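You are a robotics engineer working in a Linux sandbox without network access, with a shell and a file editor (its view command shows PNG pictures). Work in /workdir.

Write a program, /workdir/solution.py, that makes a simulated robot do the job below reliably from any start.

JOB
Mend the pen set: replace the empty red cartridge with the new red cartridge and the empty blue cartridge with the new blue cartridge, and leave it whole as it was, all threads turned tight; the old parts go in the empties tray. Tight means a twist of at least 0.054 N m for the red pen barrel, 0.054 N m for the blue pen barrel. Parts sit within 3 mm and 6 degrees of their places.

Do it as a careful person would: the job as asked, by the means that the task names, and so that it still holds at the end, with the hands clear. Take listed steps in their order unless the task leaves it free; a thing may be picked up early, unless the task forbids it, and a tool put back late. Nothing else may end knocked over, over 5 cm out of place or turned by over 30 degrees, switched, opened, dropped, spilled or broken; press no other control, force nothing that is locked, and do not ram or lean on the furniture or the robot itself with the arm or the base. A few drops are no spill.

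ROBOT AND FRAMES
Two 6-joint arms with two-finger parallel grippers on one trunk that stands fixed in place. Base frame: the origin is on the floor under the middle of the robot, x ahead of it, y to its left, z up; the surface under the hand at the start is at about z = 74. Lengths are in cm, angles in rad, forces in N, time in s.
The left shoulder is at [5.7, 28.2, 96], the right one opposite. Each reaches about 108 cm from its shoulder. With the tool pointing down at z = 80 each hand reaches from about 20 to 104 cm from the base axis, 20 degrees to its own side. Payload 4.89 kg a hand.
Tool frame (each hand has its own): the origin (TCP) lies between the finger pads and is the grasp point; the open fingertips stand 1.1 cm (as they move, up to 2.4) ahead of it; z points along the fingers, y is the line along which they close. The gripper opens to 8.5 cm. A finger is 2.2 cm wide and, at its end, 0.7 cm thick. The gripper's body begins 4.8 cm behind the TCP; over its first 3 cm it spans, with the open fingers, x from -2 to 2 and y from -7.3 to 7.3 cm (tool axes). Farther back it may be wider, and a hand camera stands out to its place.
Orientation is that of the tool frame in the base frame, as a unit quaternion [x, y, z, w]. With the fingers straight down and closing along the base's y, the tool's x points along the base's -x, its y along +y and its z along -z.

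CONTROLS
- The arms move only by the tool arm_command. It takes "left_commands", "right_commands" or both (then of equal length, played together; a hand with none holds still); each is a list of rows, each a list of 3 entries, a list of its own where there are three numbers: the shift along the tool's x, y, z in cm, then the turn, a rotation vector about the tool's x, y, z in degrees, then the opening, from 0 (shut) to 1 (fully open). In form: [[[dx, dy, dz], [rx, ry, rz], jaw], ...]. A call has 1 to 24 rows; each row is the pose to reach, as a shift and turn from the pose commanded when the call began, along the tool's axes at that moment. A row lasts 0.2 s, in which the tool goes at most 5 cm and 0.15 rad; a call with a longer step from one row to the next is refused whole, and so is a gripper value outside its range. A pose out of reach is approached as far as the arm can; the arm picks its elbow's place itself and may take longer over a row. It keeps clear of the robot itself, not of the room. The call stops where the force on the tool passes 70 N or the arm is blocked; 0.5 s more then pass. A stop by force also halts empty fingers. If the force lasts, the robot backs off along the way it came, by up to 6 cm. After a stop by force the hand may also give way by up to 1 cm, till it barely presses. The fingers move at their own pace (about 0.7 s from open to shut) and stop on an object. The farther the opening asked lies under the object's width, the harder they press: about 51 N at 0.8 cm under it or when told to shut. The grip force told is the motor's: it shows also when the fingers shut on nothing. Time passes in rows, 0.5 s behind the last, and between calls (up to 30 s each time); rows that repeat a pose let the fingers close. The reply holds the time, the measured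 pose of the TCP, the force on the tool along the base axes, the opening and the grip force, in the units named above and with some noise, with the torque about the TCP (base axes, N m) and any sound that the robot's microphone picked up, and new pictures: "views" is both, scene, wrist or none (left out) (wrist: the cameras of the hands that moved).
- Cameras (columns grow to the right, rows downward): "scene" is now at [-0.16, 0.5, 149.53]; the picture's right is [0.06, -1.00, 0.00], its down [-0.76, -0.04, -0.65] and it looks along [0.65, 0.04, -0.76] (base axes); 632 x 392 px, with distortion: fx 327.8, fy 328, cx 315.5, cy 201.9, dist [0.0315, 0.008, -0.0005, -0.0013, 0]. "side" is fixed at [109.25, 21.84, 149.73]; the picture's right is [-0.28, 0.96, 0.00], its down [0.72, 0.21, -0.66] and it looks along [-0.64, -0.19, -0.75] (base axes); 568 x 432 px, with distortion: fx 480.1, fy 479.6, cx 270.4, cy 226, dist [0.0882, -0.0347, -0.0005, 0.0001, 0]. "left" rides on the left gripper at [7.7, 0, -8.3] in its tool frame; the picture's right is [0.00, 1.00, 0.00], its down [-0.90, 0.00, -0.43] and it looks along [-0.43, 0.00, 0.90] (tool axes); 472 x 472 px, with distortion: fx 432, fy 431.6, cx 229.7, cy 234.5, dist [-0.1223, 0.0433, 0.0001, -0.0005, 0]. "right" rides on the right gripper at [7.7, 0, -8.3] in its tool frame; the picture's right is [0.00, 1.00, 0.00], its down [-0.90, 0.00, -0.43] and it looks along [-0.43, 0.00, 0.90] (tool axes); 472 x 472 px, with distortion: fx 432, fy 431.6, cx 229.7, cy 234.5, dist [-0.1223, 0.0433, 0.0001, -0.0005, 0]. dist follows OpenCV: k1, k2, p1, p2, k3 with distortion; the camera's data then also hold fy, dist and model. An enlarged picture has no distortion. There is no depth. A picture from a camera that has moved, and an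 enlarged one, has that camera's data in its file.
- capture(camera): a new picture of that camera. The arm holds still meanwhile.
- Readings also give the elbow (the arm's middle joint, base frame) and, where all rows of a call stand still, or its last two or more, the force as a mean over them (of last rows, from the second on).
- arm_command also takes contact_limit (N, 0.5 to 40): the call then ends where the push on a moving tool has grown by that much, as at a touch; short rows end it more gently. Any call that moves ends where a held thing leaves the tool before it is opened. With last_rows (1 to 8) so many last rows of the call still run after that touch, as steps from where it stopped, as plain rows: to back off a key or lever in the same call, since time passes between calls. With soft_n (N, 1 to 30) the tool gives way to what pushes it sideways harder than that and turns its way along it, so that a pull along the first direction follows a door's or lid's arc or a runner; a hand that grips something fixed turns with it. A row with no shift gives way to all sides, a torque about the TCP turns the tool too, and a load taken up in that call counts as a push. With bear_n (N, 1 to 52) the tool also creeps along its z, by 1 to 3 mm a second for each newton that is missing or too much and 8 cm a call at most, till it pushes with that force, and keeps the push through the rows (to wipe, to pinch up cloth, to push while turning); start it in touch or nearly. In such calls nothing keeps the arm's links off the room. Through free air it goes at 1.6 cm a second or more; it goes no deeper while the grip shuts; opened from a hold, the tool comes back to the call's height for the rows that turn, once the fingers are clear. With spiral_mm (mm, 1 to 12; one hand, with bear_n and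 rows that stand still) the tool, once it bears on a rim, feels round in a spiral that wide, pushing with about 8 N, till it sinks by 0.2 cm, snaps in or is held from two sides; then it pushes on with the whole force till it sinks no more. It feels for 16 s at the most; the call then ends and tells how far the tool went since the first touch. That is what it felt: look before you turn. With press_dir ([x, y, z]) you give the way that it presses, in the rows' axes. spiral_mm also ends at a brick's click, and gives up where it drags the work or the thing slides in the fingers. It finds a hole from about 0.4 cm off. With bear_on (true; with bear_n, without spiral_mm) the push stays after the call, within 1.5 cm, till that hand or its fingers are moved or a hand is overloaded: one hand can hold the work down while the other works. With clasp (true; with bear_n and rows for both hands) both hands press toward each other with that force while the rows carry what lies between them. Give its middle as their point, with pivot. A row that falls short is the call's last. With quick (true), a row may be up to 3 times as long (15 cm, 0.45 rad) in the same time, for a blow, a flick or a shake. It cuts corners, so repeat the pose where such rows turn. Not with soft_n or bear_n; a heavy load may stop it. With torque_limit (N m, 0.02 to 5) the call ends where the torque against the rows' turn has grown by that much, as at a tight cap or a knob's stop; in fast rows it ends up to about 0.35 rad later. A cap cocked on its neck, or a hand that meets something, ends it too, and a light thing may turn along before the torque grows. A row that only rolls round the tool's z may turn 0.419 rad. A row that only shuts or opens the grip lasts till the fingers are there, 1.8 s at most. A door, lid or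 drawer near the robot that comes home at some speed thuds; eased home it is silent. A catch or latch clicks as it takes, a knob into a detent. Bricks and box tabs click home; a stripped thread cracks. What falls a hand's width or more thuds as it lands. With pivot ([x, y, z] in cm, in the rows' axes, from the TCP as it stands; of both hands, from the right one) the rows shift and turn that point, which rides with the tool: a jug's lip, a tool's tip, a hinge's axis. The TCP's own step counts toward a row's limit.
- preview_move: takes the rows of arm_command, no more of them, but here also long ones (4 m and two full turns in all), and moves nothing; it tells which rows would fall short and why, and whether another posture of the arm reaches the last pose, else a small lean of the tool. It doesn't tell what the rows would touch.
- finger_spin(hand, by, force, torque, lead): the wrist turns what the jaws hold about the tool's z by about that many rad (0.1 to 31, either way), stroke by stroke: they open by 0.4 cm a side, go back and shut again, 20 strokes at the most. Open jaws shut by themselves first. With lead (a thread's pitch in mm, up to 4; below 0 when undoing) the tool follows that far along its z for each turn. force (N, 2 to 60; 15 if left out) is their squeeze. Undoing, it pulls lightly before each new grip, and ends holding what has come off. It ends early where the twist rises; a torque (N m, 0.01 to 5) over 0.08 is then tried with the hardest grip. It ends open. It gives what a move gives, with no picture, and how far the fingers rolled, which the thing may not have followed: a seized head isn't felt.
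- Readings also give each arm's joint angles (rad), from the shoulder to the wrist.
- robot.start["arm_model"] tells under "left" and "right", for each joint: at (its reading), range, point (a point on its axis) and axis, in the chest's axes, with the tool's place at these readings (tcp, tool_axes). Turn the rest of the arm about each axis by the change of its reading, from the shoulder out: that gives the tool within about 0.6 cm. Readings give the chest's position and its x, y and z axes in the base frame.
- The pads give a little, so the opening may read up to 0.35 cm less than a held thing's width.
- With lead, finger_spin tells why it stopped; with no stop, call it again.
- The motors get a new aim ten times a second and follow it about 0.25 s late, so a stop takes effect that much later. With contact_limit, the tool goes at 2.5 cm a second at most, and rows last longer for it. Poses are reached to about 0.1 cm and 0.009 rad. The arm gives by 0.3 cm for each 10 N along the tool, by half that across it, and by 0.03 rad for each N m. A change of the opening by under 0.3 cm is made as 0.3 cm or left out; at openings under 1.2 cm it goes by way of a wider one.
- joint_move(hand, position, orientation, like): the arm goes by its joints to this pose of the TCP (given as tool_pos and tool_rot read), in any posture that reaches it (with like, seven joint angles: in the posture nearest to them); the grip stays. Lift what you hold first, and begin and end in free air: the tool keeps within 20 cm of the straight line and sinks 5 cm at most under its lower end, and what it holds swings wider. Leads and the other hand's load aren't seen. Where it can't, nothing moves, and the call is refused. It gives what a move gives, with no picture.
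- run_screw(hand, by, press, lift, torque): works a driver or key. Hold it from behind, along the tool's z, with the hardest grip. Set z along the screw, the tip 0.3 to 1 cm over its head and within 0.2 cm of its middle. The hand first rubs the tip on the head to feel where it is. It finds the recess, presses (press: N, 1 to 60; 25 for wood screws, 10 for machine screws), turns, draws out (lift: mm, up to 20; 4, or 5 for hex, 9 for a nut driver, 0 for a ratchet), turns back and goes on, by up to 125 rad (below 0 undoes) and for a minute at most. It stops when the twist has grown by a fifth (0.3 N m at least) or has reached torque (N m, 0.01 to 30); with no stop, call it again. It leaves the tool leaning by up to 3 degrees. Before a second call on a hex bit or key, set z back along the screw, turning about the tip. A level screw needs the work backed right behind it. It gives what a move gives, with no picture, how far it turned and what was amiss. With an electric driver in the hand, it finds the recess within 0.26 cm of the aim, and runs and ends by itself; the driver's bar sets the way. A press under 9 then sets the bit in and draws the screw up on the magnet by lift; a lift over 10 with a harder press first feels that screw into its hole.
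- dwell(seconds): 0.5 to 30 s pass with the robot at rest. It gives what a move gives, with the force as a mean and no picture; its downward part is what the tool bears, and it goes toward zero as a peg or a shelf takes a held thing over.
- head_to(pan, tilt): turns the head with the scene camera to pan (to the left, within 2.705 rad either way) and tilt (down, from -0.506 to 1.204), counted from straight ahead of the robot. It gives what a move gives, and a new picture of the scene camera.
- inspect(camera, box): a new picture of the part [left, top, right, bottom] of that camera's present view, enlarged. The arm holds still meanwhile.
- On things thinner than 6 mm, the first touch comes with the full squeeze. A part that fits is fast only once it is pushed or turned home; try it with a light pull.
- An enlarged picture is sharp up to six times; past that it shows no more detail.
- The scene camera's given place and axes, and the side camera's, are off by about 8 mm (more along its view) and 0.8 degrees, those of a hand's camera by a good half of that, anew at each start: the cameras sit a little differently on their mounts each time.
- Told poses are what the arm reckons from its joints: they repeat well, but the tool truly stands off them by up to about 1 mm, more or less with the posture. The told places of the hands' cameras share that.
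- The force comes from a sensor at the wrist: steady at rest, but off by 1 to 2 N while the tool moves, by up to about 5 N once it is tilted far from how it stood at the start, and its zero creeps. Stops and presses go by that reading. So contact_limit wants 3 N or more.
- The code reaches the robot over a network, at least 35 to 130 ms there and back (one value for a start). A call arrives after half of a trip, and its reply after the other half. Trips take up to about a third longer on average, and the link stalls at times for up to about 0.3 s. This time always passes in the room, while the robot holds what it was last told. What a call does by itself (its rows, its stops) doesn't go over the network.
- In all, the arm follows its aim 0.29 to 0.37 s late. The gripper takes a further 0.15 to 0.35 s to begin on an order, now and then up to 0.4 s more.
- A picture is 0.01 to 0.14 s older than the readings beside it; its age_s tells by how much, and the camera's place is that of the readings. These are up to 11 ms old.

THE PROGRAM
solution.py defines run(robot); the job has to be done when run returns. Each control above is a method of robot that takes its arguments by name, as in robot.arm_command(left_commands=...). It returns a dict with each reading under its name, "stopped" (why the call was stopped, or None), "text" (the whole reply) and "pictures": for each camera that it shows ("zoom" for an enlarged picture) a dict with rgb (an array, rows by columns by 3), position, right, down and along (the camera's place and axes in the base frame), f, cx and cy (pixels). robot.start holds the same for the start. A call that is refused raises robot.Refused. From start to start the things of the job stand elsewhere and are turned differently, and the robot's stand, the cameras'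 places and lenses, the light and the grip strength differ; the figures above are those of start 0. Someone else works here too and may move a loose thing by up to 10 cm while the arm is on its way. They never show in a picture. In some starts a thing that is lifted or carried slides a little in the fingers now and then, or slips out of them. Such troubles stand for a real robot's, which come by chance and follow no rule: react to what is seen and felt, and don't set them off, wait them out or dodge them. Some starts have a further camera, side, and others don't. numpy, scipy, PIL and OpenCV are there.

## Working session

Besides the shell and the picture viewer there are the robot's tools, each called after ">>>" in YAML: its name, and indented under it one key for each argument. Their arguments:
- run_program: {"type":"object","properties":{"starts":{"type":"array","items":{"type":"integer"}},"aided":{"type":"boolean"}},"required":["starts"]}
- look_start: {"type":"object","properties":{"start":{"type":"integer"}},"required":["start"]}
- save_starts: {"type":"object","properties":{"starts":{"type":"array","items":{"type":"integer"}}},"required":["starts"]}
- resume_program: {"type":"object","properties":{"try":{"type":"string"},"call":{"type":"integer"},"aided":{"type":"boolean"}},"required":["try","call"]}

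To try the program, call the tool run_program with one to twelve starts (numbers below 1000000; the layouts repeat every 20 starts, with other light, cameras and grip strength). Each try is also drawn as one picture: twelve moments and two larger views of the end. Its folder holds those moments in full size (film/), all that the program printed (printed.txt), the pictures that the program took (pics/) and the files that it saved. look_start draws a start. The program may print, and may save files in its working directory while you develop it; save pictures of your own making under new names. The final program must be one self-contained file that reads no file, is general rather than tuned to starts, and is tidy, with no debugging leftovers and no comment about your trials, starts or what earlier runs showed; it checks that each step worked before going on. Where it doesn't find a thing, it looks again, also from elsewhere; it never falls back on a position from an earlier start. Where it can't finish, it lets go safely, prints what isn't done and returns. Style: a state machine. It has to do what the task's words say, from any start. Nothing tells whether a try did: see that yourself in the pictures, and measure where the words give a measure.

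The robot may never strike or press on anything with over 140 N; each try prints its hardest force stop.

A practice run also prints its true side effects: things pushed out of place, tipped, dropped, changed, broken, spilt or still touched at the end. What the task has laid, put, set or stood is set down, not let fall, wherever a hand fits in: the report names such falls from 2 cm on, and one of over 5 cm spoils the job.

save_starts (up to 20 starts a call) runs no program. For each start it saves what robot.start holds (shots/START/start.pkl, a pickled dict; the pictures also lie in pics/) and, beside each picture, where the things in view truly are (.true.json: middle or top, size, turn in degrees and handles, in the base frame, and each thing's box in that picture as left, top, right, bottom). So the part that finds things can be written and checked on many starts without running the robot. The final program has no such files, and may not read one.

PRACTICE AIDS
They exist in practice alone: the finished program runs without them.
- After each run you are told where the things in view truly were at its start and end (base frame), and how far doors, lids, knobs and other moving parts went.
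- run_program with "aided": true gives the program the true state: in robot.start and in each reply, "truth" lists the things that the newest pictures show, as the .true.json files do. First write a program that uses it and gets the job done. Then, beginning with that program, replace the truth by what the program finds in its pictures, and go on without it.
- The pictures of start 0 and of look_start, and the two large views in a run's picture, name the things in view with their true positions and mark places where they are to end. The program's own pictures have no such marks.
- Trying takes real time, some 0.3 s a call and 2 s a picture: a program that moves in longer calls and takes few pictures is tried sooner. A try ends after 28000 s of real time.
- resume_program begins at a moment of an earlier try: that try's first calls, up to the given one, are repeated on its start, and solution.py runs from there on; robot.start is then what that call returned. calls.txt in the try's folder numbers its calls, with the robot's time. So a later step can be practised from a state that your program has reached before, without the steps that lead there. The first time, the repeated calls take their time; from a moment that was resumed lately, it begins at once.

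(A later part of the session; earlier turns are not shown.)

```bash
cd /workdir; cat src/c_parts.py src/d_arm.py
```

```text
# ---------------------------------------------------------------- loose parts

class Place(Enum):
    SEATED = auto()     # screwed or pushed home on its pen
    PERCHED = auto()    # on its pen, but not fast
    STORED = auto()     # upright in the holder, on the rest or on the mat
    HELD = auto()
    FETCHED = auto()    # held, but to be gripped anew before it can be used
    LOOSE = auto()      # somewhere near its last known place
    DISCARDED = auto()


class Part:
    """A barrel or a cartridge. Counted from its foot, profile gives distances and the radii
    there, coloured the stretch that has the ink's colour, and hang the TCP in an upright grip;
    perch is the height of its foot when it sits loose on its pen."""

    def __init__(self, name, pen, profile, coloured, hang, perch):
        self.name, self.pen = name, pen
        self.profile, self.coloured, self.hang, self.perch = profile, coloured, hang, perch
        self.length, self.radius = map(max, profile)
        self.opening = 2 * self.radius + 1.3    # fingers this far apart go round it freely
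        self.place = self.base = self.spot = self.foot = self.last_seen = None

    def put(self, place, base=None, spot=None, foot=None):
        self.place, self.base, self.spot, self.foot = place, base, spot, foot

    def lose(self, xy):
        self.put(Place.LOOSE)
        self.last_seen = xy

    @property
    def xy(self):
        return self.base.point(self.spot)


class Pen:
    """One pen and the parts that belong to it; socket is its place on the stand."""

    def __init__(self, colour, side, stand, holder):
        self.colour, self.socket = colour, np.array([side * PEN_OFFSET, 0.0])
        self.barrel = Part(f"{colour} barrel", self, BARREL_PROFILE, (0.5, 7.1), 4.4, THREAD_START)
        self.empty, self.new = (
            Part(f"{kind} {colour} cartridge", self, CARTRIDGE_PROFILE, coloured, 4.0, CARTRIDGE_SEAT + 0.2)
            for kind, coloured in (("empty", (1.1, 1.3)), ("new", (0.1, 3.7))))
        self.barrel.put(Place.SEATED, stand, self.socket, BARREL_SEAT)
        self.empty.put(Place.SEATED, stand, self.socket, CARTRIDGE_SEAT)
        self.new.put(Place.STORED, holder, None, HOLE_FLOOR)
        self.turned = 0.0                   # how far the barrel has been screwed back on


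def inked(view, part, xy, foot):
    """How strongly the part's colour shows where it would stand."""
    ring = np.vstack([np.zeros(2), 0.6 * part.radius * heading(np.arange(6) * np.pi / 3).T])
    heights = foot + part.length * np.linspace(0.5, 1.0, 10)
    rgb = view.sample(at_height(np.tile(xy + ring, (len(heights), 1, 1)), heights[:, None]))
    return np.percentile(ink(np.nan_to_num(rgb), part.pen.colour), 80)


# ---------------------------------------------------------------- arms

@dataclass(eq=False)
class Pose:
    """A hand's pose. At yaw 0 its camera is on the robot's side; lean points the way
    that the wrist leans out from above the fingers and is as long as that angle."""
    xy: np.ndarray
    z: float
    yaw: float = 0.0
    lean: np.ndarray = (0.0, 0.0)

    @property
    def position(self):
        return np.r_[self.xy, self.z]

    @property
    def rotation(self):
        return (Rotation.from_rotvec([-self.lean[1], self.lean[0], 0.0])
                * Rotation.from_rotvec([0.0, 0.0, self.yaw]) * Rotation.from_quat([0, 1, 0, 0]))

    def at(self, z):
        return replace(self, z=z)

    def shifted(self, shift):
        return replace(self, xy=self.xy + shift[:2], z=self.z + shift[2])

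    def backed(self, distance):
        """Drawn back along the fingers."""
        return self.shifted(self.rotation.apply([0.0, 0.0, -distance]))

    def gap(self, other):
        """How far another pose is off, a turn counted at 10 cm from the TCP."""
        return np.linalg.norm(np.r_[other.position - self.position, 10 * (other.yaw - self.yaw),
                                    10 * np.subtract(other.lean, self.lean)])

    def path_to(self, goal, stride, swing):
        """Poses that lead to the goal in steps of at most stride cm and swing rad."""
        first, last = (np.r_[pose.position, pose.yaw, pose.lean] for pose in (self, goal))
        way = last - first
        steps = max(np.linalg.norm(way[:3]) / stride, (abs(way[3]) + np.hypot(*way[4:])) / swing)
        return [Pose(v[:2], v[2], v[3], v[4:]) for v in np.linspace(first, last, int(steps) + 2)[1:]]


def tipped(xy, z, yaw, tip):
    """A pose that is tipped about the fingers' closing line, the camera rising."""
    return Pose(xy, z, yaw, tip * heading(yaw))


def fingertip(width):
    """How far the fingertips stand ahead of the TCP at this opening."""
    return np.interp(width, (0.0, 2.5, 4.8, 7.3, FULL_OPENING), (FINGERTIP, 2.35, 2.1, 1.5, 1.1))


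@lru_cache
def hand_shape(width):
    """Points that fill a hand at this opening, in the tool's axes."""
    half, knuckle = width / 2, 6.3 + 0.13 * width
    z = np.r_[-30:-12:2.0, -12:-2.5:1.0, -2.0, -1.4, -0.6, 0.2, 1.0, 1.7, FINGERTIP][:, None, None]
    outer = np.interp(z, (-20, -16, -10, -7, -6, -2, -1.4, 1.7, FINGERTIP),
                      (5.5, 4.2, 4.2, knuckle, knuckle, half + 3.3, half + 1.25, half + 1.25, half + 0.7))
    inner = np.where(z > -4.8, half, 0.0)
    x = np.linspace(-1, 1, 7) * np.interp(z, (-20, -16, -10, -8, -4.8, -1.4),
                                          (5.5, 3.8, 3.8, 2.0, 2.0, FINGER_HALF_WIDTH))
    y = inner + (outer - inner) * np.linspace(0, 1, 6)[:, None]
    side = np.stack(np.broadcast_arrays(x, y, np.minimum(z, fingertip(width))), -1).reshape(-1, 3)
    camera = list(product(np.linspace(-5.4, 9.8, 16), (-1.4, 0, 1.4), (-11.6, -8.2)))
    return np.vstack([side, side * (1, -1, 1), camera])


class Arm:
    """One arm with its hand, its camera and the part that it holds."""

    def __init__(self, robot, name, readings):
        self.robot, self.name, self.readings = robot, name, readings
        self.side = 1 if name == "left" else -1
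        model = robot.start["arm_model"][name]
        self.root = readings["chest position"] + np.dot(model["point"][0], readings["chest axes"])
        self.roll_sign = np.sign(model["axis"][6][2])
        self.aim = self.pose        # the pose last commanded
        self.mount = None
        self.opening = FULL_OPENING
        self.load = None
        self.ends = None            # the held part's foot and top, in the tool's axes
        self.span = None            # how wide it is between the fingers

    def reading(self, key):
        return np.array(self.readings[f"{self.name}_{key}"], float)

    @property
    def twist(self):
        """The wrist's roll from the middle of its range, counted like yaw."""
        return self.roll_sign * self.reading("joint angles")[6]

    @property
    def pose(self):
        return self.as_pose(self.reading("tool_pos"), Rotation.from_quat(self.reading("tool_rot")))

    def as_pose(self, position, rotation):
        up = rotation.apply([0.0, 0.0, -1.0])
        lean = up[:2] / np.sinc(np.arccos(min(up[2], 1.0)) / np.pi)
        yaw = -(Pose(position[:2], position[2], 0.0, lean).rotation.inv() * rotation).as_rotvec()[2]
        return Pose(position[:2], position[2], self.twist + wrapped(yaw - self.twist), lean)

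    def shape(self):
        """Points that fill the hand and what it holds, in the tool's axes."""
        if self.load is None:
            return hand_shape(self.opening)
        spokes = self.load.radius * np.vstack([np.eye(3), -np.eye(3)])
        return np.vstack([hand_shape(self.span), *(spokes + point for point in np.linspace(*self.ends, 6))])

    def load_axis(self, yaw, tip):
        """The way from the held part's foot to its top, with the hand so turned and tipped."""
        return tipped(np.zeros(2), 0.0, yaw, tip).rotation.apply(unit(self.ends[1] - self.ends[0]))

    def resting(self, xy, floor, yaw, tip):
        """The tipped pose that has the held part over xy, and it or the fingers near the floor."""
        pose = tipped(xy, floor + 0.1, yaw, tip)
        return pose.shifted(-np.r_[pose.rotation.apply(self.ends)[:, :2].mean(0),
                                   pose.rotation.apply(self.shape())[:, 2].min()])

    def posture(self, pose):
        """The share of its length that the arm needs for a pose, and the wrist's roll there."""
        up = pose.rotation.apply([0.0, 0.0, -1.0])
        wrist = pose.position + HAND_LENGTH * up - self.root
        swing = bearing(wrist) + self.side * np.arcsin(ARM_OFFSET / np.hypot(*wrist[:2]))
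        plane = np.array([np.r_[heading(swing), 0.0], [0.0, 0.0, 1.0]])
        link = heading(bearing(plane @ up) - np.pi / 2) @ plane
        roll = bearing(-pose.rotation.inv().apply(link))
        return (np.linalg.norm(plane @ (wrist - WRIST_LINK * link)) / ARM_LENGTH,
                pose.yaw - swing + wrapped(roll - pose.yaw + swing))

    def stretch(self, xy):
        return self.posture(Pose(xy, HIGHEST_CARRY))[0]

    def reaches(self, pose, limit=EASY_STRETCH):
        """Whether the hand can take this pose and rise from it."""
        stretch, roll = self.posture(pose.at(HIGHEST_CARRY))
        return stretch < limit and abs(roll) < WRIST_SWING

    def unwound(self, pose):
        """The same pose, with the yaw that keeps the wrist's roll within half a turn."""
        roll = self.posture(pose)[1]
        return replace(pose, yaw=pose.yaw - roll + wrapped(roll))

    def lookout(self, xy, yaw, rise=0.0):
        """A pose that points the hand at a place, leaning toward the shoulder if it is far."""
        for angle in np.arange(0.0, 0.7, 0.1):
            lean = angle * heading(bearing(self.root[:2] - xy))
            pose = Pose(xy, STAND_TOP, yaw, lean).backed(LOOKOUT - STAND_TOP + rise)
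            if self.posture(pose)[0] < 0.96:
                break
        return pose

    def send(self, rows, **options):
        """Play rows of (shift, turn); raise Slipped if the held part goes missing."""
        start, (shift, turn) = self.aim, rows[-1]
        commands = [[np.asarray(row[0], float).tolist(), np.degrees(row[1]).tolist(),
                     self.opening / FULL_OPENING] for row in rows]
        reply = self.robot.arm_command(**{f"{self.name}_commands": commands}, **options)
        self.readings.update(reply)
        if reply["stopped"] or "bear_n" in options:
            self.aim = self.pose
        else:
            self.aim = self.as_pose(start.position + start.rotation.apply(shift),
                                    start.rotation * Rotation.from_rotvec(turn))
        if self.load is not None and self.reading("grip_width") < self.load.radius:
            part, self.load = self.load, None
            back = start.xy - self.pose.xy
            part.lose(self.pose.xy + back * min(1.0, 3.0 / (np.linalg.norm(back) + 1e-6)))
            raise Slipped(f"the {part.name} slipped from the fingers")
        return reply

    def stay(self, rows=3, **options):
        return self.send([(np.zeros(3), np.zeros(3))] * rows, **options)

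    def force(self):
        """The steady upward force on the tool."""
        self.stay()
        return self.reading("mean force")[2]

    def follow(self, goal, stride=4.0, **options):
        """Go straight to a pose; False if the robot stopped on the way."""
        path = self.aim.path_to(goal, stride, 0.12)
        for first in range(0, len(path), MOST_ROWS):
            origin, back = self.aim.position, self.aim.rotation.inv()
            rows = [(back.apply(pose.position - origin), (back * pose.rotation).as_rotvec())
                    for pose in path[first:first + MOST_ROWS]]
            if self.send(rows, **options)["stopped"]:
                return False
        return True

    def move(self, goal, stride=4.0):
        """Go straight to a pose through free air."""
        for attempt in range(3):
            if self.aim.gap(self.pose) > 0.25:
                self.aim = self.pose
            if self.aim.gap(goal) < 0.01:
                return
            if attempt == 2 or not self.follow(goal, stride):
                raise Setback(f"the {self.name} hand did not get where it should")

    def feel(self, goal, stride=0.2):
        """Creep to a pose; True if the hand met something first."""
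        return not self.follow(goal, stride, contact_limit=TOUCH)

    def roll(self, angle, lead=0.0, swing=0.4, **options):
        """Turn clockwise about the fingers, advancing by lead per rad; False if stopped."""
        steps = int(abs(angle) / swing) + 1
        for first in range(0, steps, MOST_ROWS):
            turns = angle / steps * np.arange(1, min(MOST_ROWS, steps - first) + 1)
            if self.send([((0, 0, lead * t), (0, 0, t)) for t in turns], **options)["stopped"]:
                return False
        return True

    def open(self, opening):
        """Set the fingers' opening, letting go of what they hold."""
        self.load = None
        if opening != self.opening:
            self.opening = opening
            self.stay(2)

    def grip(self, span, gently=False):
        """Shut the fingers; True if they stop on something about that wide."""
        self.open(span - 0.35 if gently else 0.0)
        self.span = span
        return self.reading("finger_force") > 8.0 and abs(self.reading("grip_width") - span) < 0.3

    def hold(self, part, ends=None):
        """Note that the gripped part is carried from now on: upright, or with its ends there."""
        self.load = part
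        if ends is None:
            self.ends = np.outer([part.hang, part.hang - part.length], [0.0, 0.0, 1.0])
        else:
            self.ends = self.pose.rotation.inv().apply(ends - self.pose.position)
        part.put(Place.HELD)

    def look(self):
        picture = self.robot.capture(camera=self.name)["pictures"][self.name]
        return View(picture) if self.mount is None else View(picture, self.mount)

    def enlarge(self, view, point, reach):
        """An enlarged picture of what lies within reach of a point in the present view."""
        half, size = reach * view.focal / view.rays(point)[2], np.array(view.image.shape[1::-1])
        middle = np.clip(view.project(point), half, size - half)
        box = np.r_[middle - half, middle + half].astype(int).tolist()
        return View(self.robot.inspect(camera=self.name, box=box)["pictures"]["zoom"], self.mount)
```

```bash
cd /workdir; cat src/e_bench.py src/f_find.py
```

```text
# ---------------------------------------------------------------- what stands where

class Stance(NamedTuple):
    arm: Arm
    opening: float
    pose: Pose


class Bench:
    """The things of the job, and the room that they leave for a hand."""

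    def __init__(self):
        self.mat = Block("mat", 64.0, 28.0, MAT_TOP, on_mat=False)
        self.stand = Block("pen stand", 18.0, 10.0, STAND_TOP)
        self.holder = Block("cartridge holder", 12.0, 8.0, HOLDER_TOP, wooden=True)
        self.tray = Block("empties tray", 10.0, 7.5, TRAY_RIM)
        self.rest = Block("barrel rest", 11.0, 5.0, REST_TOP, wooden=True)
        self.blocks = (self.stand, self.holder, self.tray, self.rest)
        self.pens = [Pen(colour, side, self.stand, self.holder)
                     for colour, side in (("red", 1), ("blue", -1))]
        self.parts = [part for pen in self.pens for part in (pen.barrel, pen.empty, pen.new)]
        self.holes = set(HOLES)     # those that may have a cartridge in them
        self.leaflet_foot = LEAFLET_FOOT

    def others(self, block):
        return [other for other in self.blocks if other is not block and other.centre is not None]

    def posts(self):
        """(place, radius, top) of all that sticks up from the blocks and the mat."""
        for pen in self.pens:
            yield self.stand.point(pen.socket), FLANGE_RADIUS, FLANGE_TOP
            yield self.stand.point(pen.socket), 0.9, NECK_TOP
        for spot in PEGS:
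            yield self.rest.point(spot), 0.5, PEG_TOP
        for spot in self.holes:
            yield self.holder.point(spot), CARTRIDGE_RADIUS, HOLE_FLOOR + CARTRIDGE_LENGTH
        for part in self.parts:
            if part.spot is not None:
                yield part.xy, part.radius, part.foot + part.length

    def alike(self, part):
        """(ends, radius) of what else has a part's colour."""
        pen = part.pen
        upright = [(self.stand.point(pen.socket), 0.9, FLANGE_TOP + 1.0, NECK_TOP)] + [
            (other.xy, other.radius, other.foot, other.foot + other.length)
            for other in (pen.barrel, pen.new) if other.spot is not None]
        return [(np.array([np.r_[xy, foot], np.r_[xy, top]]), radius) for xy, radius, foot, top in upright]

    def ground(self, xy, margin=0.0, leaflet=True):
        """The height of the table and the blocks at these places, all grown by the margin."""
        along, across = np.moveaxis(self.mat.spot(xy), -1, 0)
        slope = leaflet * LEAFLET_SLOPE * (margin - across - self.leaflet_foot)
        height = np.clip(TABLE + np.where(np.abs(along) > TABLE_END, np.inf, slope), TABLE, LEAFLET_TOP)
        for block in (self.mat, *self.blocks):
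            top = block.top
            if block is self.tray:
                top = np.where(block.covers(xy, -TRAY_WALL - margin), TRAY_FLOOR, top)
            height = np.where(block.covers(xy, margin), np.maximum(height, top), height)
        return height

    def headroom(self, shape, pose, margin, spare=None):
        """How far a hand could sink; posts at the spared places do not count."""
        points = pose.position + pose.rotation.apply(shape)
        xy = points[:, :2]
        height = self.ground(xy, margin)
        for place, radius, top in self.posts():
            if spare is None or np.linalg.norm(place - spare, axis=-1).min() > 0.6:
                near = ((xy - place) ** 2).sum(1) < (radius + margin) ** 2
                height[near] = np.maximum(height[near], top)
        return np.min(points[:, 2] - height - np.where(shape[:, 2] < -1.5, margin, 0.0))

    def raised(self, shape, pose, margin):
        """The pose, raised as far as it takes for a hand to be clear."""
        return pose.at(pose.z + max(0.0, 1.0 - self.headroom(shape, pose, margin)))

    def widened(self, part, ends):
        """The bench with the leaflet set back as far as a part that lies before it shows."""
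        depths = -self.mat.spot(ends[:, :2])[:, 1] - (ends[:, 2] - TABLE) / LEAFLET_SLOPE
        bench = copy(self)
        bench.leaflet_foot = max(LEAFLET_FOOT, depths.max() + part.radius + 1.2)
        return bench

    def roomiest(self, choices, spare=None):
        """The first choice, a list of stances, that is within reach and has about as much
        room as any; None if none has room."""
        for limit in (EASY_STRETCH, MOST_STRETCH):
            reached = [choice for choice in choices
                       if all(arm.reaches(pose, limit) for arm, _, pose in choice)]
            for margin, choice in product((1.0, 0.6, 0.3, 0.1), reached):
                if all(self.headroom(hand_shape(opening), pose, margin, spare) >= 0
                       for _, opening, pose in choice):
                    return choice
        return None

    def choose(self, choices, spare=None):
        choice = self.roomiest(choices, spare)
        if choice is None:
            raise Setback("there is no room for the hand")
        return choice

    def crossing_height(self, shape, start, goal):
        """The height to which both ends of a straight way must be raised for it to be clear."""
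        path = [start] + start.path_to(goal, 1.5, 0.2)
        needed = [pose.z + 0.8 - self.headroom(shape, pose, 1.0) for pose in path]
        height = min(start.z, goal.z)
        while np.any(np.linspace(max(start.z, height), max(goal.z, height), len(path)) < needed):
            height += 0.25
        return height

    def free_spots(self, near):
        """Places on the mat with room round them, the nearest first."""
        grid = self.mat.point(list(product(np.arange(-26, 27, 2.0), np.arange(-7, 10, 2.0))))
        room = np.zeros(len(grid))
        for margin in np.arange(1.0, 8.0):
            room += self.ground(grid, margin) <= MAT_TOP
        for place, _, _ in self.posts():
            room = np.minimum(room, np.linalg.norm(grid - place, axis=1) - 1)
        return grid[np.argsort(np.linalg.norm(grid - near, axis=1) - 10 * room)]


# ---------------------------------------------------------------- a part that got away

def ink_map(view, colour, known):
    """Where a picture has the colour, outside the known things."""
    shown = ramp(ink(view.image, colour), 0.05, 0.4).astype(np.float32)
    for ends, radius in known:
        width = 2 * (radius + 0.25) * view.focal[0] / max(view.rays(ends)[:, 2].min(), 1.0)
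        pixels = np.clip(view.project(ends), -1e4, 1e4).astype(int).tolist()
        cv2.line(shown, *pixels, 0.0, int(width) + 1)
    return shown


def resemblance(view, inks, part, middles, axes, slack):
    """How well a picture shows the part with each of these middles and axes: by the contrast
    within slack across its outline, and by having the ink's colour only where it should."""
    sight = unit(middles - view.position)
    across = unit(np.cross(axes, sight))
    front = np.cross(axes, across)
    receding = np.sum(axes * sight, 1, keepdims=True)
    frame = np.stack([axes, across, front, front * np.sign(receding), np.cross(sight, across)], 1)

    def spots(rows):
        return middles[:, None] + (np.array(rows) - (part.length / 2, 0, 0, 0, 0)) @ frame

    def inkiness(points):
        return np.nan_to_num(view.sample(points, inks)).mean(1)

    def radius(station):
        return np.interp(station, *part.profile)

    outline = [((s, side * radius(s), 0, 0, 0), (0, side, 0, 0, 0))
               for s, side in product(part.length * np.linspace(0.04, 0.96, 10), (1, -1))]
    outline += [((s, radius(s) * np.sin(a), 0, way * radius(s) * np.cos(a), 0),
                 (0, 0.5 * np.sin(a), 0, 0, way))
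                for (s, way), a in product(((0.0, -1), (part.length, 1)), (-0.6, 0.0, 0.6))]
    edge, normal = np.swapaxes(outline, 0, 1)
    inner, outer = spots(edge - slack * normal), spots(edge + slack * normal)
    within, without = view.sample(inner), view.sample(outer)
    contrast = np.linalg.norm(within - without, axis=-1) / (0.15 * (within + without).mean(-1) + 15)
    side = spots([(s, radius(s) * np.sin(a), radius(s) * np.cos(a), 0, 0)
                  for s, a in product(np.linspace(*part.coloured, 5), (-0.5, 0.5))])
    fit = np.nan_to_num(np.tanh(contrast)).mean(1) + inkiness(side) - inkiness(outer)
    if part is part.pen.empty:
        return fit - 2 * inkiness(inner[:, np.abs(edge[:, 0] - np.mean(part.coloured)) > 0.7])
    cap = spots([(part.length, *(0.5 * radius(part.length) * heading(a)), 0, 0) for a in range(6)])
    return fit + np.clip(-receding[:, 0], 0, 1) * (inkiness(cap) - inkiness(side)) / 2


def first_guesses(views, maps, bench, part, around, reach, rng):
    """Middles and axes: at random through where the views agree on the ink's colour, and
    upright on all the ground nearby and on the part's pen."""
    heights = np.arange(TABLE, NECK_TOP + part.length, 0.3)
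    columns = square_grid(around, reach, reach / 60).reshape(-1, 1, 2)
    cells = at_height(np.repeat(columns, len(heights), 1), heights)
    agreed = sum(np.sqrt(np.nan_to_num(view.sample(cells, cv2.blur(inks, (3, 3)))).clip(0))
                 for view, inks in zip(views, maps)).ravel()
    best = np.argsort(-agreed)[:1500]
    odds = np.exp(3 * agreed[best])
    seeds = cells.reshape(-1, 3)[rng.choice(best, 8000, p=odds / odds.sum())]
    axes = unit(rng.normal(size=seeds.shape) * (1.0, 1.0, 0.6))
    middles = seeds + (part.length / 2 - rng.uniform(*part.coloured, (len(seeds), 1))) * axes
    xy = square_grid(around, reach / 2, 0.5 * part.radius).reshape(-1, 2)
    feet = np.vstack([at_height(xy, bench.ground(xy)),
                      np.r_[bench.stand.point(part.pen.socket), part.perch]])
    up = np.tile([0.0, 0.0, 1.0], (len(feet), 1))
    return np.vstack([middles, feet + part.length / 2 * up]), np.vstack([axes, up])


def at_rest(bench, part, middles, axes):
    """Whether a part so placed would rest on something, and not stand in it."""
    spine = middles[:, None] + part.length * np.linspace(-0.5, 0.5, 5)[:, None] * axes[:, None]
    xy, z = spine[..., :2], spine[..., 2]
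    on_pen = (np.linalg.norm(xy - bench.stand.point(part.pen.socket), axis=-1) < 0.6).all(1)
    touching = (z < bench.ground(xy, 0.8, leaflet=False) + part.radius + 0.4).any(1)
    sunk = (z < bench.ground(xy, -0.8, leaflet=False) - 0.3) & ~bench.holder.covers(xy)
    return on_pen | touching & ~sunk.any(1)


def find_part(views, bench, part, around, reach):
    """The foot and top of a part that lies, leans or stands within reach of a place, and how
    well they fit. The best guesses are varied ever more finely."""
    rng = np.random.default_rng(0)
    maps = [ink_map(view, part.pen.colour, bench.alike(part)) for view in views]
    middles, axes = first_guesses(views, maps, bench, part, around, reach, rng)
    for slack in np.geomspace(0.7 * part.radius, 0.06, 12):
        fit = at_rest(bench, part, middles, axes) * np.mean(
            [resemblance(view, inks, part, middles, axes, slack) for view, inks in zip(views, maps)], 0)
        best = np.argsort(-fit)[:60]
        ends = middles[best[0]] + np.outer([-0.5, 0.5], axes[best[0]]) * part.length
        middles, axes = (np.repeat(values[best], 25, 0) for values in (middles, axes))
        nudges = slack * rng.random((len(axes), 1)) * rng.normal(size=(3, *axes.shape))
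        middles = middles + 0.7 * nudges[0] + 1.5 * nudges[2, :, :1] * axes
        axes = unit(axes + 1.5 * nudges[1] / part.length) * rng.choice([1, 1, -1], (len(axes), 1))
    level = bench.ground(ends.mean(0)[:2], -0.2, leaflet=False) + part.radius
    if abs(ends[:, 2].mean() - level) < 0.3 and np.ptp(ends[:, 2]) < 1.0:
        ends[:, 2] = level
    return ends, fit.max()


def grasps(arm, part, ends):
    """Stances round a part that lies or leans, the handiest first: across it, and if it is to
    be stood up, leaning toward its top; then, as beside a wall, from end to end."""
    axis = unit(ends[1] - ends[0])
    way, slope = bearing(axis), np.arccos(axis[2])
    over = np.r_[-axis[2] * heading(way), np.sin(slope)]
    tips = (0.0, 0.25, -0.25, 0.5, -0.5, 0.8, -0.8)
    handy = 0.0 if part is part.pen.empty else min(slope, 0.8)
    opening = 2 * part.radius + PLAY
    for shares, tip in product(((0.55, 0.8, 0.3), (0.95, 0.15)), (handy, *tips)):
        askew = slope - tip
        depth = FINGER_HALF_WIDTH * abs(np.cos(askew)) + abs(np.sin(askew))
        for share, bite, turn in product(shares, (1.5, 0.65, 0.25), (0, np.pi)):
            pad = (ends[0] + share * part.length * axis
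                   + np.copysign(max(depth - bite, 0), np.sin(askew)) * over)
            pose = arm.unwound(Pose(pad[:2], pad[2], way + turn, tip * heading(way)))
            yield Stance(arm, opening, pose.backed(fingertip(opening) - 1.0))
    opening, middle = part.length + PLAY, ends.mean(0)
    for tip, aside, turn in product(tips, (0.0, 0.5, -0.5, 0.95, -0.95), (np.pi / 2, -np.pi / 2)):
        pose = arm.unwound(tipped(middle[:2], middle[2], way + turn, tip))
        if abs(axis[2]) < 0.25:
            yield Stance(arm, opening, pose.shifted(
                pose.rotation.apply([aside, 0.0, 0.5 * part.radius - fingertip(opening)])))
```

```bash
cd /workdir; cat src/g_job.py
```

```text
# ---------------------------------------------------------------- the job

class Step(Enum):
    SURVEY = auto()
    CALIBRATE = auto()
    UNSCREW = auto()
    PARK = auto()
    PULL = auto()
    DISCARD = auto()
    TAKE = auto()
    INSERT = auto()
    PRESS = auto()
    MOUNT = auto()
    TIGHTEN = auto()
    RECOVER = auto()
    SET_DOWN = auto()
    DONE = auto()


YAWS = np.radians(sorted(range(-130, 131, 10), key=abs))


class Job:
    """A state machine: the step that is due follows from where each part is."""

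    def __init__(self, robot):
        self.robot, self.bench = robot, Bench()
        readings = dict(robot.start)
        self.arms = self.left, self.right = [Arm(robot, name, readings) for name in ("left", "right")]
        self.surveyed = False
        self.tries = Counter()
        self.handlers = {
            Step.SURVEY: self.survey, Step.CALIBRATE: self.calibrate, Step.UNSCREW: self.unscrew,
            Step.PARK: self.park, Step.PULL: self.pull, Step.DISCARD: self.discard,
            Step.TAKE: self.take, Step.INSERT: self.insert, Step.PRESS: self.press,
            Step.MOUNT: self.mount, Step.TIGHTEN: self.tighten, Step.RECOVER: self.recover,
            Step.SET_DOWN: self.set_down}

    def next_step(self):
        """The step that is due, and what it works on."""
        if not self.surveyed:
            return Step.SURVEY, self.bench.mat
        for arm in self.arms:
            if arm.mount is None:
                return Step.CALIBRATE, arm
        for part in self.bench.parts:
            given_up = part is part.pen.empty and self.tries[Step.RECOVER, part] == MOST_TRIES
            if part.place is Place.LOOSE and not given_up:
                return Step.RECOVER, part
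            if part.place is Place.FETCHED:
                return Step.SET_DOWN, part
        for pen in self.bench.pens:
            if pen.new.place is Place.SEATED:
                plan = {pen.barrel: {Place.STORED: Step.TAKE, Place.HELD: Step.MOUNT,
                                     Place.PERCHED: Step.TIGHTEN}}
            else:
                plan = {pen.barrel: {Place.SEATED: Step.UNSCREW, Place.HELD: Step.PARK},
                        pen.empty: {Place.SEATED: Step.PULL, Place.HELD: Step.DISCARD},
                        pen.new: {Place.STORED: Step.TAKE, Place.HELD: Step.INSERT,
                                  Place.PERCHED: Step.PRESS}}
            for part, steps in plan.items():
                if part.place in steps:
                    return steps[part.place], part
        return Step.DONE, None

    def run(self):
        step, subject = self.next_step()
        while step is not Step.DONE and self.tries[step, subject] < MOST_TRIES:
            self.tries[step, subject] += 1
            try:
                self.handlers[step](subject)
            except (Setback, self.robot.Refused) as trouble:
                print(f"{step.name} ({subject.name}): {trouble}")
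            step, subject = self.next_step()
        self.withdraw()
        self.report()

    def withdraw(self):
        """Set down what is still held and take both hands clear."""
        for arm in self.arms if self.surveyed else ():
            with suppress(Setback, self.robot.Refused):
                if arm.load is not None:
                    self.set_down(arm.load)
            with suppress(Setback, self.robot.Refused):
                self.retire(arm)

    def report(self):
        undone = [text for pen in self.bench.pens for text, done in (
            (f"the {pen.empty.name} is not in the tray", pen.empty.place is Place.DISCARDED),
            (f"the {pen.new.name} is not fitted", pen.new.place is Place.SEATED),
            (f"the {pen.barrel.name} is not screwed on", pen.barrel.place is Place.SEATED))
            if not done]
        print("Not done: " + "; ".join(undone) if undone else "Both pens are mended.")

    # ------------------------------------------------------------ getting about

    @property
    def carrier(self):
        return next(arm for arm in self.arms if arm.load is not None)

    def travel(self, arm, goal):
        """Go up, across and down to a pose."""
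        start = arm.aim
        if start.gap(goal.at(start.z)) > 0.4:
            height = self.bench.crossing_height(arm.shape(), start, goal)
            arm.move(start.at(max(start.z, height)))
            arm.move(goal.at(max(goal.z, height)))
        arm.move(goal)

    def retire(self, arm):
        """Wait beside the mat, out of the other hand's way and the head's view."""
        self.travel(arm, Pose(self.bench.mat.centre + (-12.0, 3.0 + 39.0 * arm.side), MAT_TOP + 31))

    def other(self, arm):
        return self.right if arm is self.left else self.left

    def use(self, arm):
        self.retire(self.other(arm))
        return arm

    def best_arm(self, here, *later):
        """An arm that reaches here and, with the most ease, the later places too."""
        return min(self.arms, key=lambda arm: (max(arm.stretch(here), EASY_STRETCH),
                                               max(map(arm.stretch, (here, *later)))))

    def destination(self, part):
        """Where a part is to be carried next."""
        if part is part.pen.empty:
            return self.bench.tray.centre
        if part is part.pen.barrel and part.pen.new.place is not Place.SEATED:
            return self.bench.rest.centre
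        return self.bench.stand.point(part.pen.socket)

    def upright_pose(self, arm, xy, z, opening):
        """A pose with the fingers straight down, turned so that the hand has room."""
        return self.bench.choose([[Stance(arm, opening, Pose(xy, z, yaw))] for yaw in YAWS], xy)[0].pose

    # ------------------------------------------------------------ looking

    def head_views(self):
        """Pictures from the head: as it stands, then turned to either side."""
        yield View(self.robot.capture(camera="scene")["pictures"]["scene"])
        for pan, tilt in ((0.0, 0.85), (0.4, 0.8), (-0.4, 0.8), (0.0, 0.85)):
            yield View(self.robot.head_to(pan=pan, tilt=tilt)["pictures"]["scene"])

    def hover(self, arm, xy, yaw, rise=0.0):
        """Point the hand at a place from well clear above it, and take a picture."""
        self.travel(arm, self.bench.raised(arm.shape(), arm.lookout(xy, yaw, rise), 1.5))
        return arm.look()

    def survey(self, mat):
        """Find the mat and, roughly, the things on it."""
        bench = self.bench
        for view in self.head_views():
            for block in bench.blocks:
                block.centre = None
            if find_mat(view, mat) and find_stand(view, bench.stand, mat) and all(
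                    match_block(view, block, mat.centre, mat.length / 2, mat, bench.others(block))
                    for block in bench.blocks[1:]):
                self.surveyed = True
                return
        for arm in self.arms:
            arm.move(arm.pose.shifted((-4.0, 6.0 * arm.side, 6.0)))
        raise Setback("the pen set is not all in view")

    def calibrate(self, arm):
        """Measure how a hand's camera sits, from the pens' flanges seen from all round."""
        bench, stand = self.bench, self.bench.stand
        self.use(arm).open(FULL_OPENING)
        believed, sightings = stand.centre, []
        for rise, yaw in ((8.0, 0.0), (0.0, -2.1), (0.0, 0.0), (0.0, 2.1)):
            view = self.hover(arm, stand.centre, yaw, rise)
            if not sightings and not match_block(view, stand, stand.centre, 13.0, bench.mat, []):
                self.surveyed = False
                raise Setback("the pen stand is not below the hand")
            fit_outline(view, stand)
            for side in (1, -1):
                flange = fit_flange(view, stand.point((side * PEN_OFFSET, 0.0)))
                if flange is not None:
                    sightings.append((view, side, *flange))
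        if min(sum(sighting[1] == side for sighting in sightings) for side in (1, -1)) < 3:
            raise Setback("the pens' flanges were not seen from enough sides")
        mount, error = solve_mount(sightings)
        if error > 0.04:
            raise Setback("the views of the flanges do not agree")
        arm.mount = mount
        view.remount(mount)
        fit_outline(view, stand)
        if np.linalg.norm(stand.centre - believed) < 5.0:
            for block in [bench.mat] + bench.others(stand):
                block.centre = block.centre + stand.centre - believed

    def locate(self, arm, block, spot=np.zeros(2), yaw=0.0):
        """Hover over a spot on a block and measure the block anew; gives the last picture."""
        bench = self.bench
        for attempt, turn in enumerate((0.0, 0.0, 0.0, 0.8, -0.8)):
            expected = block.point(spot)
            low = attempt == 0 and arm.load is not None and block is not bench.stand
            view = self.hover(arm, expected, np.clip(yaw + turn, YAWS.min(), YAWS.max()), -8.0 * low)
            found = fit_stand(view, block, spot) if block is bench.stand else fit_outline(view, block)
            if found and np.linalg.norm(block.point(spot) - expected) < 2.0:
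                return view
            if not found and attempt != 2:
                view = self.hover(arm, expected, arm.aim.yaw, 15.0)
                match_block(view, block, block.centre, 13.0, bench.mat, bench.others(block))
            elif not found:
                self.retire(arm)
                any(match_block(view, block, bench.mat.centre, bench.mat.length / 2, bench.mat,
                                bench.others(block)) for view in self.head_views())
        raise Setback(f"the {block.name} was not found")

    # ------------------------------------------------------------ handling

    def straddle(self, arm, part, pose):
        """Bring the open fingers down round an upright part, to this pose."""
        arm.open(part.opening)
        above = pose.at(pose.z - part.hang + part.length + FINGERTIP + 0.6)
        self.travel(arm, above)
        if arm.feel(pose, 0.5):
            arm.move(above)
            raise Setback(f"the fingers met something beside the {part.name}")

    def grip(self, arm, part, span=None, gently=False):
        """Shut the fingers on a part, by its sides unless another span is given."""
        opening = arm.opening
        if not arm.grip(span or 2 * part.radius, gently):
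            arm.open(opening)
            part.lose(arm.pose.xy)
            raise Setback(f"the {part.name} is not between the fingers")

    def lift(self, arm, part, xy, foot):
        """Pick up an upright part; where there is room, a grip across centres it first."""
        z = foot + part.hang
        poses = [stance.pose for stance in self.bench.roomiest(
            [[Stance(arm, part.opening, Pose(xy, z, yaw + share * turn)) for share in (1.0, 0.5, 0.0)]
             for yaw in YAWS for turn in (np.pi / 2, -np.pi / 2)], xy) or ()
        ] or [self.upright_pose(arm, xy, z, part.opening)]
        self.straddle(arm, part, poses[0])
        if len(poses) > 1:
            self.grip(arm, part)
            arm.open(part.opening)
            arm.roll(poses[0].yaw - poses[-1].yaw)
        self.grip(arm, part)
        arm.hold(part)
        arm.move(poses[-1].at(z + 2.5), stride=1.0)

    def lower_into(self, arm, block, spot, entry, seat, slack):
        """Guide the held part's foot past the height entry, down to within slack of seat,
        and let go of it there."""
        part, hang = arm.load, arm.load.hang
        if arm.stretch(block.point(spot)) > MOST_STRETCH:
            part.put(Place.FETCHED)
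            raise Setback(f"the {block.name} is too far for the {arm.name} arm")
        goal = self.upright_pose(arm, block.point(spot), seat + hang, part.opening)
        self.locate(arm, block, spot, goal.yaw)
        goal = self.upright_pose(arm, block.point(spot), seat + hang, part.opening)
        self.travel(arm, goal.at(entry + hang + 0.9))
        touched = arm.feel(goal.at(goal.z - 0.6))
        for _ in range(2):
            if touched and arm.pose.z > goal.z + slack:
                arm.stay(4, bear_n=8.0, spiral_mm=3.5)
        if not touched or arm.pose.z > goal.z + slack:
            part.put(Place.FETCHED)
            arm.move(arm.pose.at(entry + hang + 1.2), stride=1.0)
            raise Setback(f"the {part.name} did not go into its place")
        arm.open(part.opening)

    def let_down(self, choices):
        """Lower the held part by the roomiest choice till it touches, and let go of it."""
        arm, opening, goal = self.bench.choose(choices)[0]
        self.travel(arm, goal.at(goal.z + 2.0))
        arm.feel(goal.at(goal.z - 2.5))
        if arm.pose.z > goal.z + 1.2:
            raise Setback(f"the {arm.load.name} met something on its way down")
        middle = arm.pose.position + arm.pose.rotation.apply(arm.ends.mean(0))
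        arm.load.lose(middle[:2])
        arm.open(opening)
        arm.follow(arm.aim.at(LOOKOUT), 1.5)

    # ------------------------------------------------------------ the steps for each pen

    def unscrew(self, barrel):
        """Undo the barrel stroke by stroke, till a light pull lifts it off its thread."""
        arm = self.use(self.best_arm(barrel.xy, self.bench.rest.centre))
        self.locate(arm, barrel.base, barrel.spot)
        xy = barrel.xy
        self.straddle(arm, barrel, Pose(xy, barrel.foot + barrel.hang))
        for stroke in range(MOST_STROKES):
            arm.roll(arm.twist + WRIST_SWING)
            self.grip(arm, barrel)
            if not arm.roll(-2 * WRIST_SWING, THREAD_LEAD, torque_limit=0.35):
                arm.open(barrel.opening)
                raise Setback("the barrel does not turn")
            arm.open(barrel.opening)
            if stroke < 3:
                continue
            arm.roll(arm.aim.yaw)
            pose = Pose(xy, THREAD_START + barrel.hang)
            arm.move(pose)
            self.grip(arm, barrel)
            free = arm.force()
            arm.follow(pose.at(pose.z + 0.3), 0.1)
            if free - arm.force() < 3.0:
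                arm.hold(barrel)
                arm.move(pose.at(pose.z + 3.8), stride=1.0)
                return
            arm.follow(pose)
            arm.open(barrel.opening)
        raise Setback("the barrel does not come off its thread")

    def park(self, barrel):
        """Stand the barrel on the peg that is farther from the pens; out of its reach, on the mat."""
        mat, rest, stand = self.bench.mat, self.bench.rest, self.bench.stand
        arm = self.use(self.carrier)
        peg = max(PEGS, key=lambda peg: np.linalg.norm(rest.point(peg) - stand.centre))
        if arm.stretch(rest.point(peg)) > MOST_STRETCH:
            self.set_down(barrel)
            barrel.put(Place.STORED, mat, mat.spot(barrel.last_seen), MAT_TOP)
        else:
            self.lower_into(arm, rest, peg, PEG_TOP, REST_TOP, 1.0)
            barrel.put(Place.STORED, rest, rest.spot(arm.pose.xy), REST_TOP)

    def pull(self, empty):
        """Pull the empty cartridge while the other hand's fingertips hold the stand down."""
        stand = self.bench.stand
        puller = self.right if empty.xy[1] > stand.centre[1] else self.left
        if puller.stretch(empty.xy) > EASY_STRETCH:
            puller = self.best_arm(empty.xy)
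        helper = self.use(self.other(puller))
        self.locate(helper, stand, empty.spot)
        outward, choices = np.clip(abs(bearing(empty.xy - stand.centre)), 1.4, 2.0), []
        for way in helper.side * np.array(sorted(np.arange(0.8, 2.4, 0.08),
                                                 key=lambda way: abs(way - outward))):
            tip = Pose(empty.xy + 2.8 * heading(way), STAND_TOP + 0.8,
                       wrapped(way - np.pi / 2, np.pi), 0.7 * heading(way))
            choices.append([Stance(helper, 0.0, tip.backed(FINGERTIP)),
                            Stance(puller, empty.opening, Pose(empty.xy, empty.foot + empty.hang, way))])
        brace, grasp = (stance.pose for stance in self.bench.choose(choices, empty.xy))
        helper.open(0.0)
        self.travel(helper, brace.shifted((0.0, 0.0, 0.7)))
        try:
            if not helper.feel(brace.at(brace.z - 1.2)) or helper.pose.z > brace.z + 0.2:
                raise Setback("the fingertips did not land on the stand")
            helper.stay(6, bear_n=HOLD_DOWN, bear_on=True,
                        press_dir=brace.rotation.inv().apply([0.0, 0.0, -1.0]).tolist())
            self.locate(puller, stand, empty.spot, grasp.yaw)
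            self.draw(puller, empty, replace(grasp, xy=empty.xy))
        finally:
            helper.follow(helper.aim.shifted((0.0, 0.0, HOLD_DOWN * GIVE + 0.8)), 0.4)
            helper.move(helper.pose.backed(7.0), stride=2.0)
            self.retire(helper)

    def draw(self, arm, empty, pose):
        self.straddle(arm, empty, pose)
        self.grip(arm, empty)
        free = arm.force()
        arm.follow(pose.at(pose.z + 1.7), 0.1)
        if free - arm.force() > 3.0:
            arm.follow(pose, 0.3)
            arm.open(empty.opening)
            arm.move(pose.at(pose.z + 6.0))
            raise Setback("the cartridge does not come out")
        arm.hold(empty)

    def discard(self, empty):
        """Set the empty cartridge on the tray's floor, as flat as may be, so that it lies down."""
        arm, tray = self.use(self.carrier), self.bench.tray
        self.locate(arm, tray)
        lane = tray.point((0.0, 0.8 * np.sign(empty.pen.socket[0])))
        choices = []
        for tip in sorted((0.0, 0.3, -0.3, 0.55, -0.55),
                          key=lambda tip: round(abs(arm.load_axis(0.0, tip)[2]), 1)):
            for yaw in wrapped(tray.yaw + np.pi * np.array([0.0, 1.0, 0.5, -0.5])):
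                choices.append([Stance(arm, arm.span + PLAY, arm.resting(lane, TRAY_FLOOR, yaw, tip))])
        self.let_down(choices)
        empty.put(Place.DISCARDED)

    def take(self, part):
        """Pick a new cartridge, known by its colour, or a parked barrel."""
        if part.base is self.bench.mat:
            part.lose(part.xy)
            return
        arm = self.use(self.best_arm(part.base.centre, self.destination(part)))
        view = self.locate(arm, part.base)
        spots = sorted(self.bench.holes) if part.spot is None else [part.spot]
        shown = [inked(view, part, part.base.point(spot), part.foot) for spot in spots]
        if max(shown) < 0.2:
            part.lose(part.base.centre)
            raise Setback(f"the {part.name} does not show on the {part.base.name}")
        part.spot = spots[np.argmax(shown)]
        if part.base is self.bench.holder:
            self.bench.holes.discard(part.spot)
        self.lift(arm, part, part.xy, part.foot)

    def insert(self, new):
        stand = self.bench.stand
        self.lower_into(self.use(self.carrier), stand, new.pen.socket, NECK_TOP, CARTRIDGE_SEAT, 0.75)
        new.put(Place.PERCHED, stand, new.pen.socket, new.perch)

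    def press(self, new):
        """Push the cartridge home with shut fingertips, harder and harder till it snaps in."""
        arm = self.use(self.best_arm(new.xy))
        self.locate(arm, new.base, new.spot)
        home = self.upright_pose(arm, new.xy, CARTRIDGE_SEAT + new.length + FINGERTIP, 0.0)
        arm.open(0.0)
        self.travel(arm, home.at(home.z + 1.5))
        free = arm.force()
        if not arm.feel(home.at(home.z - 0.7)):
            new.lose(new.xy)
            raise Setback(f"the {new.name} is not in the pen")
        snapped, push = False, 0.0
        while not snapped and push < FIRMEST_PUSH and arm.pose.z > home.z - 0.5:
            step = GIVE * min(10.0, FIRMEST_PUSH + 3.0 - push)
            reply = arm.send([((0.0, 0.0, step), np.zeros(3))] * 4)
            snapped, push = "snap" in str(reply.get("heard")), arm.reading("mean force")[2] - free
        seated = abs(arm.pose.z - home.z) < (0.4 if snapped else 0.25)
        arm.follow(home.at(home.z + 2.0), 0.5)
        if not seated:
            new.lose(new.xy)
            raise Setback(f"the {new.name} did not go home")
        new.put(Place.SEATED, new.base, new.spot, CARTRIDGE_SEAT)

    def mount(self, barrel):
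        stand, pen = self.bench.stand, barrel.pen
        self.lower_into(self.use(self.carrier), stand, pen.socket, CARTRIDGE_SEAT + CARTRIDGE_LENGTH,
                        THREAD_START, 0.25)
        barrel.put(Place.PERCHED, stand, pen.socket, barrel.perch)
        pen.turned = 0.0

    def tighten(self, barrel):
        """Screw the barrel on till it is tight, which has to take some turns."""
        arm, pen = self.use(self.best_arm(barrel.xy)), barrel.pen
        self.locate(arm, barrel.base, barrel.spot)
        self.straddle(arm, barrel, Pose(barrel.xy, barrel.foot + barrel.hang))
        tight = any(self.screw_stroke(arm, barrel) for _ in range(MOST_STROKES))
        arm.roll(arm.aim.yaw)
        if not tight or pen.turned < 3 * np.pi:
            self.unscrew(barrel)
            raise Setback("the thread did not take")
        barrel.put(Place.SEATED, barrel.base, barrel.spot, BARREL_SEAT)

    def screw_stroke(self, arm, barrel):
        """One turn of the wrist; True if the barrel ends tight. Where the twist rises, small
        steps follow, in a grip so gentle that the fingers slide before the thread strips."""
        arm.roll(arm.twist - WRIST_SWING)
        slack, start, twist = arm.reading("wrist_torque")[2], arm.twist, 0.0
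        self.grip(arm, barrel, gently=True)
        while twist < TIGHT and arm.twist > 0.9 - WRIST_SWING:
            if arm.roll(arm.twist + WRIST_SWING - 0.7, THREAD_LEAD, torque_limit=0.06):
                break
            for _ in range(8):
                arm.roll(0.08)
                twist = max(twist, arm.reading("wrist_torque")[2] - slack)
                if twist > 1.5 * TIGHT:
                    break
        barrel.pen.turned += start - arm.twist
        arm.open(barrel.opening)
        return twist >= TIGHT

    # ------------------------------------------------------------ parts that got away

    def recover(self, part):
        """Find a loose part and pick it up, unless it sits on its pen."""
        bench, pen = self.bench, part.pen
        for arm in self.arms:
            if arm.aim.z < LOOKOUT - 1.0:
                arm.follow(arm.aim.at(LOOKOUT), 1.5)
        arm = self.use(self.best_arm(part.last_seen, self.destination(part)))
        ends = self.search(arm, part)
        part.lose(ends.mean(0)[:2])
        arm = self.use(self.best_arm(part.last_seen, self.destination(part)))
        upright = unit(ends[1] - ends[0])[2] > 0.98
        if upright and np.linalg.norm(ends[0] - np.r_[bench.stand.point(pen.socket), part.perch]) < 0.8:
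            going_on = part is pen.new or pen.new.place is Place.SEATED
            part.put(Place.PERCHED if going_on else Place.SEATED, bench.stand, pen.socket, part.perch)
        elif upright:
            self.lift(arm, part, part.last_seen, ends[0, 2])
        else:
            if part is pen.empty and bench.tray.covers(part.last_seen, -TRAY_WALL):
                part.put(Place.DISCARDED)
            self.fetch(arm, part, ends)

    def circle(self, arm, xy, rise=0.0):
        """Measure the blocks near a place, then give pictures of it from four sides."""
        for block in self.bench.blocks:
            if block.covers(xy, 6.0):
                self.locate(arm, block)
        for yaw in (-2.1, -0.7, 0.7, 2.1):
            view = self.hover(arm, xy - 3.0 * heading(yaw), yaw, rise)
            fit_outline(view, self.bench.mat)
            yield view

    def search(self, arm, part):
        """A loose part's foot and top: sought from ever higher up, confirmed from close by."""
        arm.open(FULL_OPENING)
        for rise in (0.0, 10.0, 20.0):
            views = list(self.circle(arm, part.last_seen, rise))
            middle = find_part(views, self.bench, part, part.last_seen, 15.0 + rise)[0].mean(0)
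            views = [arm.enlarge(view, middle, part.length / 2 + 1.2) for view in self.circle(arm, middle[:2])]
            ends, fit = find_part(views, self.bench, part, middle[:2], 5.0)
            if fit > 1.05:
                return ends
        raise Setback(f"the {part.name} was not found")

    def fetch(self, arm, part, ends):
        """Pick up a part that lies or leans, with the fingertips just off the ground."""
        _, opening, pose = self.bench.widened(part, ends).choose(
            [[stance] for stance in grasps(arm, part, ends)], np.linspace(*ends[:, :2], 9))[0]
        span, rise = opening - PLAY, ends[1] - ends[0]
        arm.open(opening)
        above = pose.at(pose.z + abs(rise[2]) + part.radius + 2.0)
        self.travel(arm, self.bench.raised(arm.shape(), above, 0.5))
        if arm.feel(pose.at(pose.z - 0.3), 0.3):
            if arm.pose.z > pose.z + 0.3:
                arm.follow(arm.aim.at(LOOKOUT), 1.5)
                raise Setback(f"the fingers met something beside the {part.name}")
            arm.move(arm.pose.shifted((0.0, 0.0, 0.1 + fingertip(span) - fingertip(opening))))
        self.grip(arm, part, span)
        arm.hold(part, ends)
        if part is not part.pen.empty:
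            part.put(Place.FETCHED)
        out = unit(rise * rise[2]) if abs(rise[2]) > 0.5 * part.length else np.array([0.0, 0.0, 1.0])
        arm.move(arm.aim.shifted(2.0 * out), stride=1.0)

    def set_down(self, part):
        """Put the held part on the mat, where the arm that needs it can pick it anew: upright
        if the grip allows, or else lying so that the next grip will."""
        arm, taker = self.use(self.carrier), self.best_arm(self.bench.stand.point(part.pen.socket))
        tips = np.arange(-MOST_TIP, MOST_TIP, 0.01)
        uprightness = np.array([arm.load_axis(0.0, tip)[2] for tip in tips])
        tip = tips[np.argmax(uprightness if uprightness.max() > 0.995
                             else -np.abs(uprightness) - 0.2 * np.abs(tips))]
        spots = [xy for xy in self.bench.free_spots(arm.pose.xy)
                 if max(arm.stretch(xy), taker.stretch(xy)) < 0.95]
        choices = []
        for xy, yaw in product(spots[:20], YAWS[np.round(np.degrees(YAWS)) % 30 == 0]):
            way = arm.load_axis(yaw, tip)[:2]
            choices.append([Stance(arm, arm.span + PLAY, arm.resting(xy, MAT_TOP, yaw, tip)),
                            Stance(taker, part.opening, Pose(xy, MAT_TOP + 2.6, wrapped(bearing(way), np.pi), 0.8 * way))])
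        self.let_down(choices)


def run(robot):
    Job(robot).run()
```

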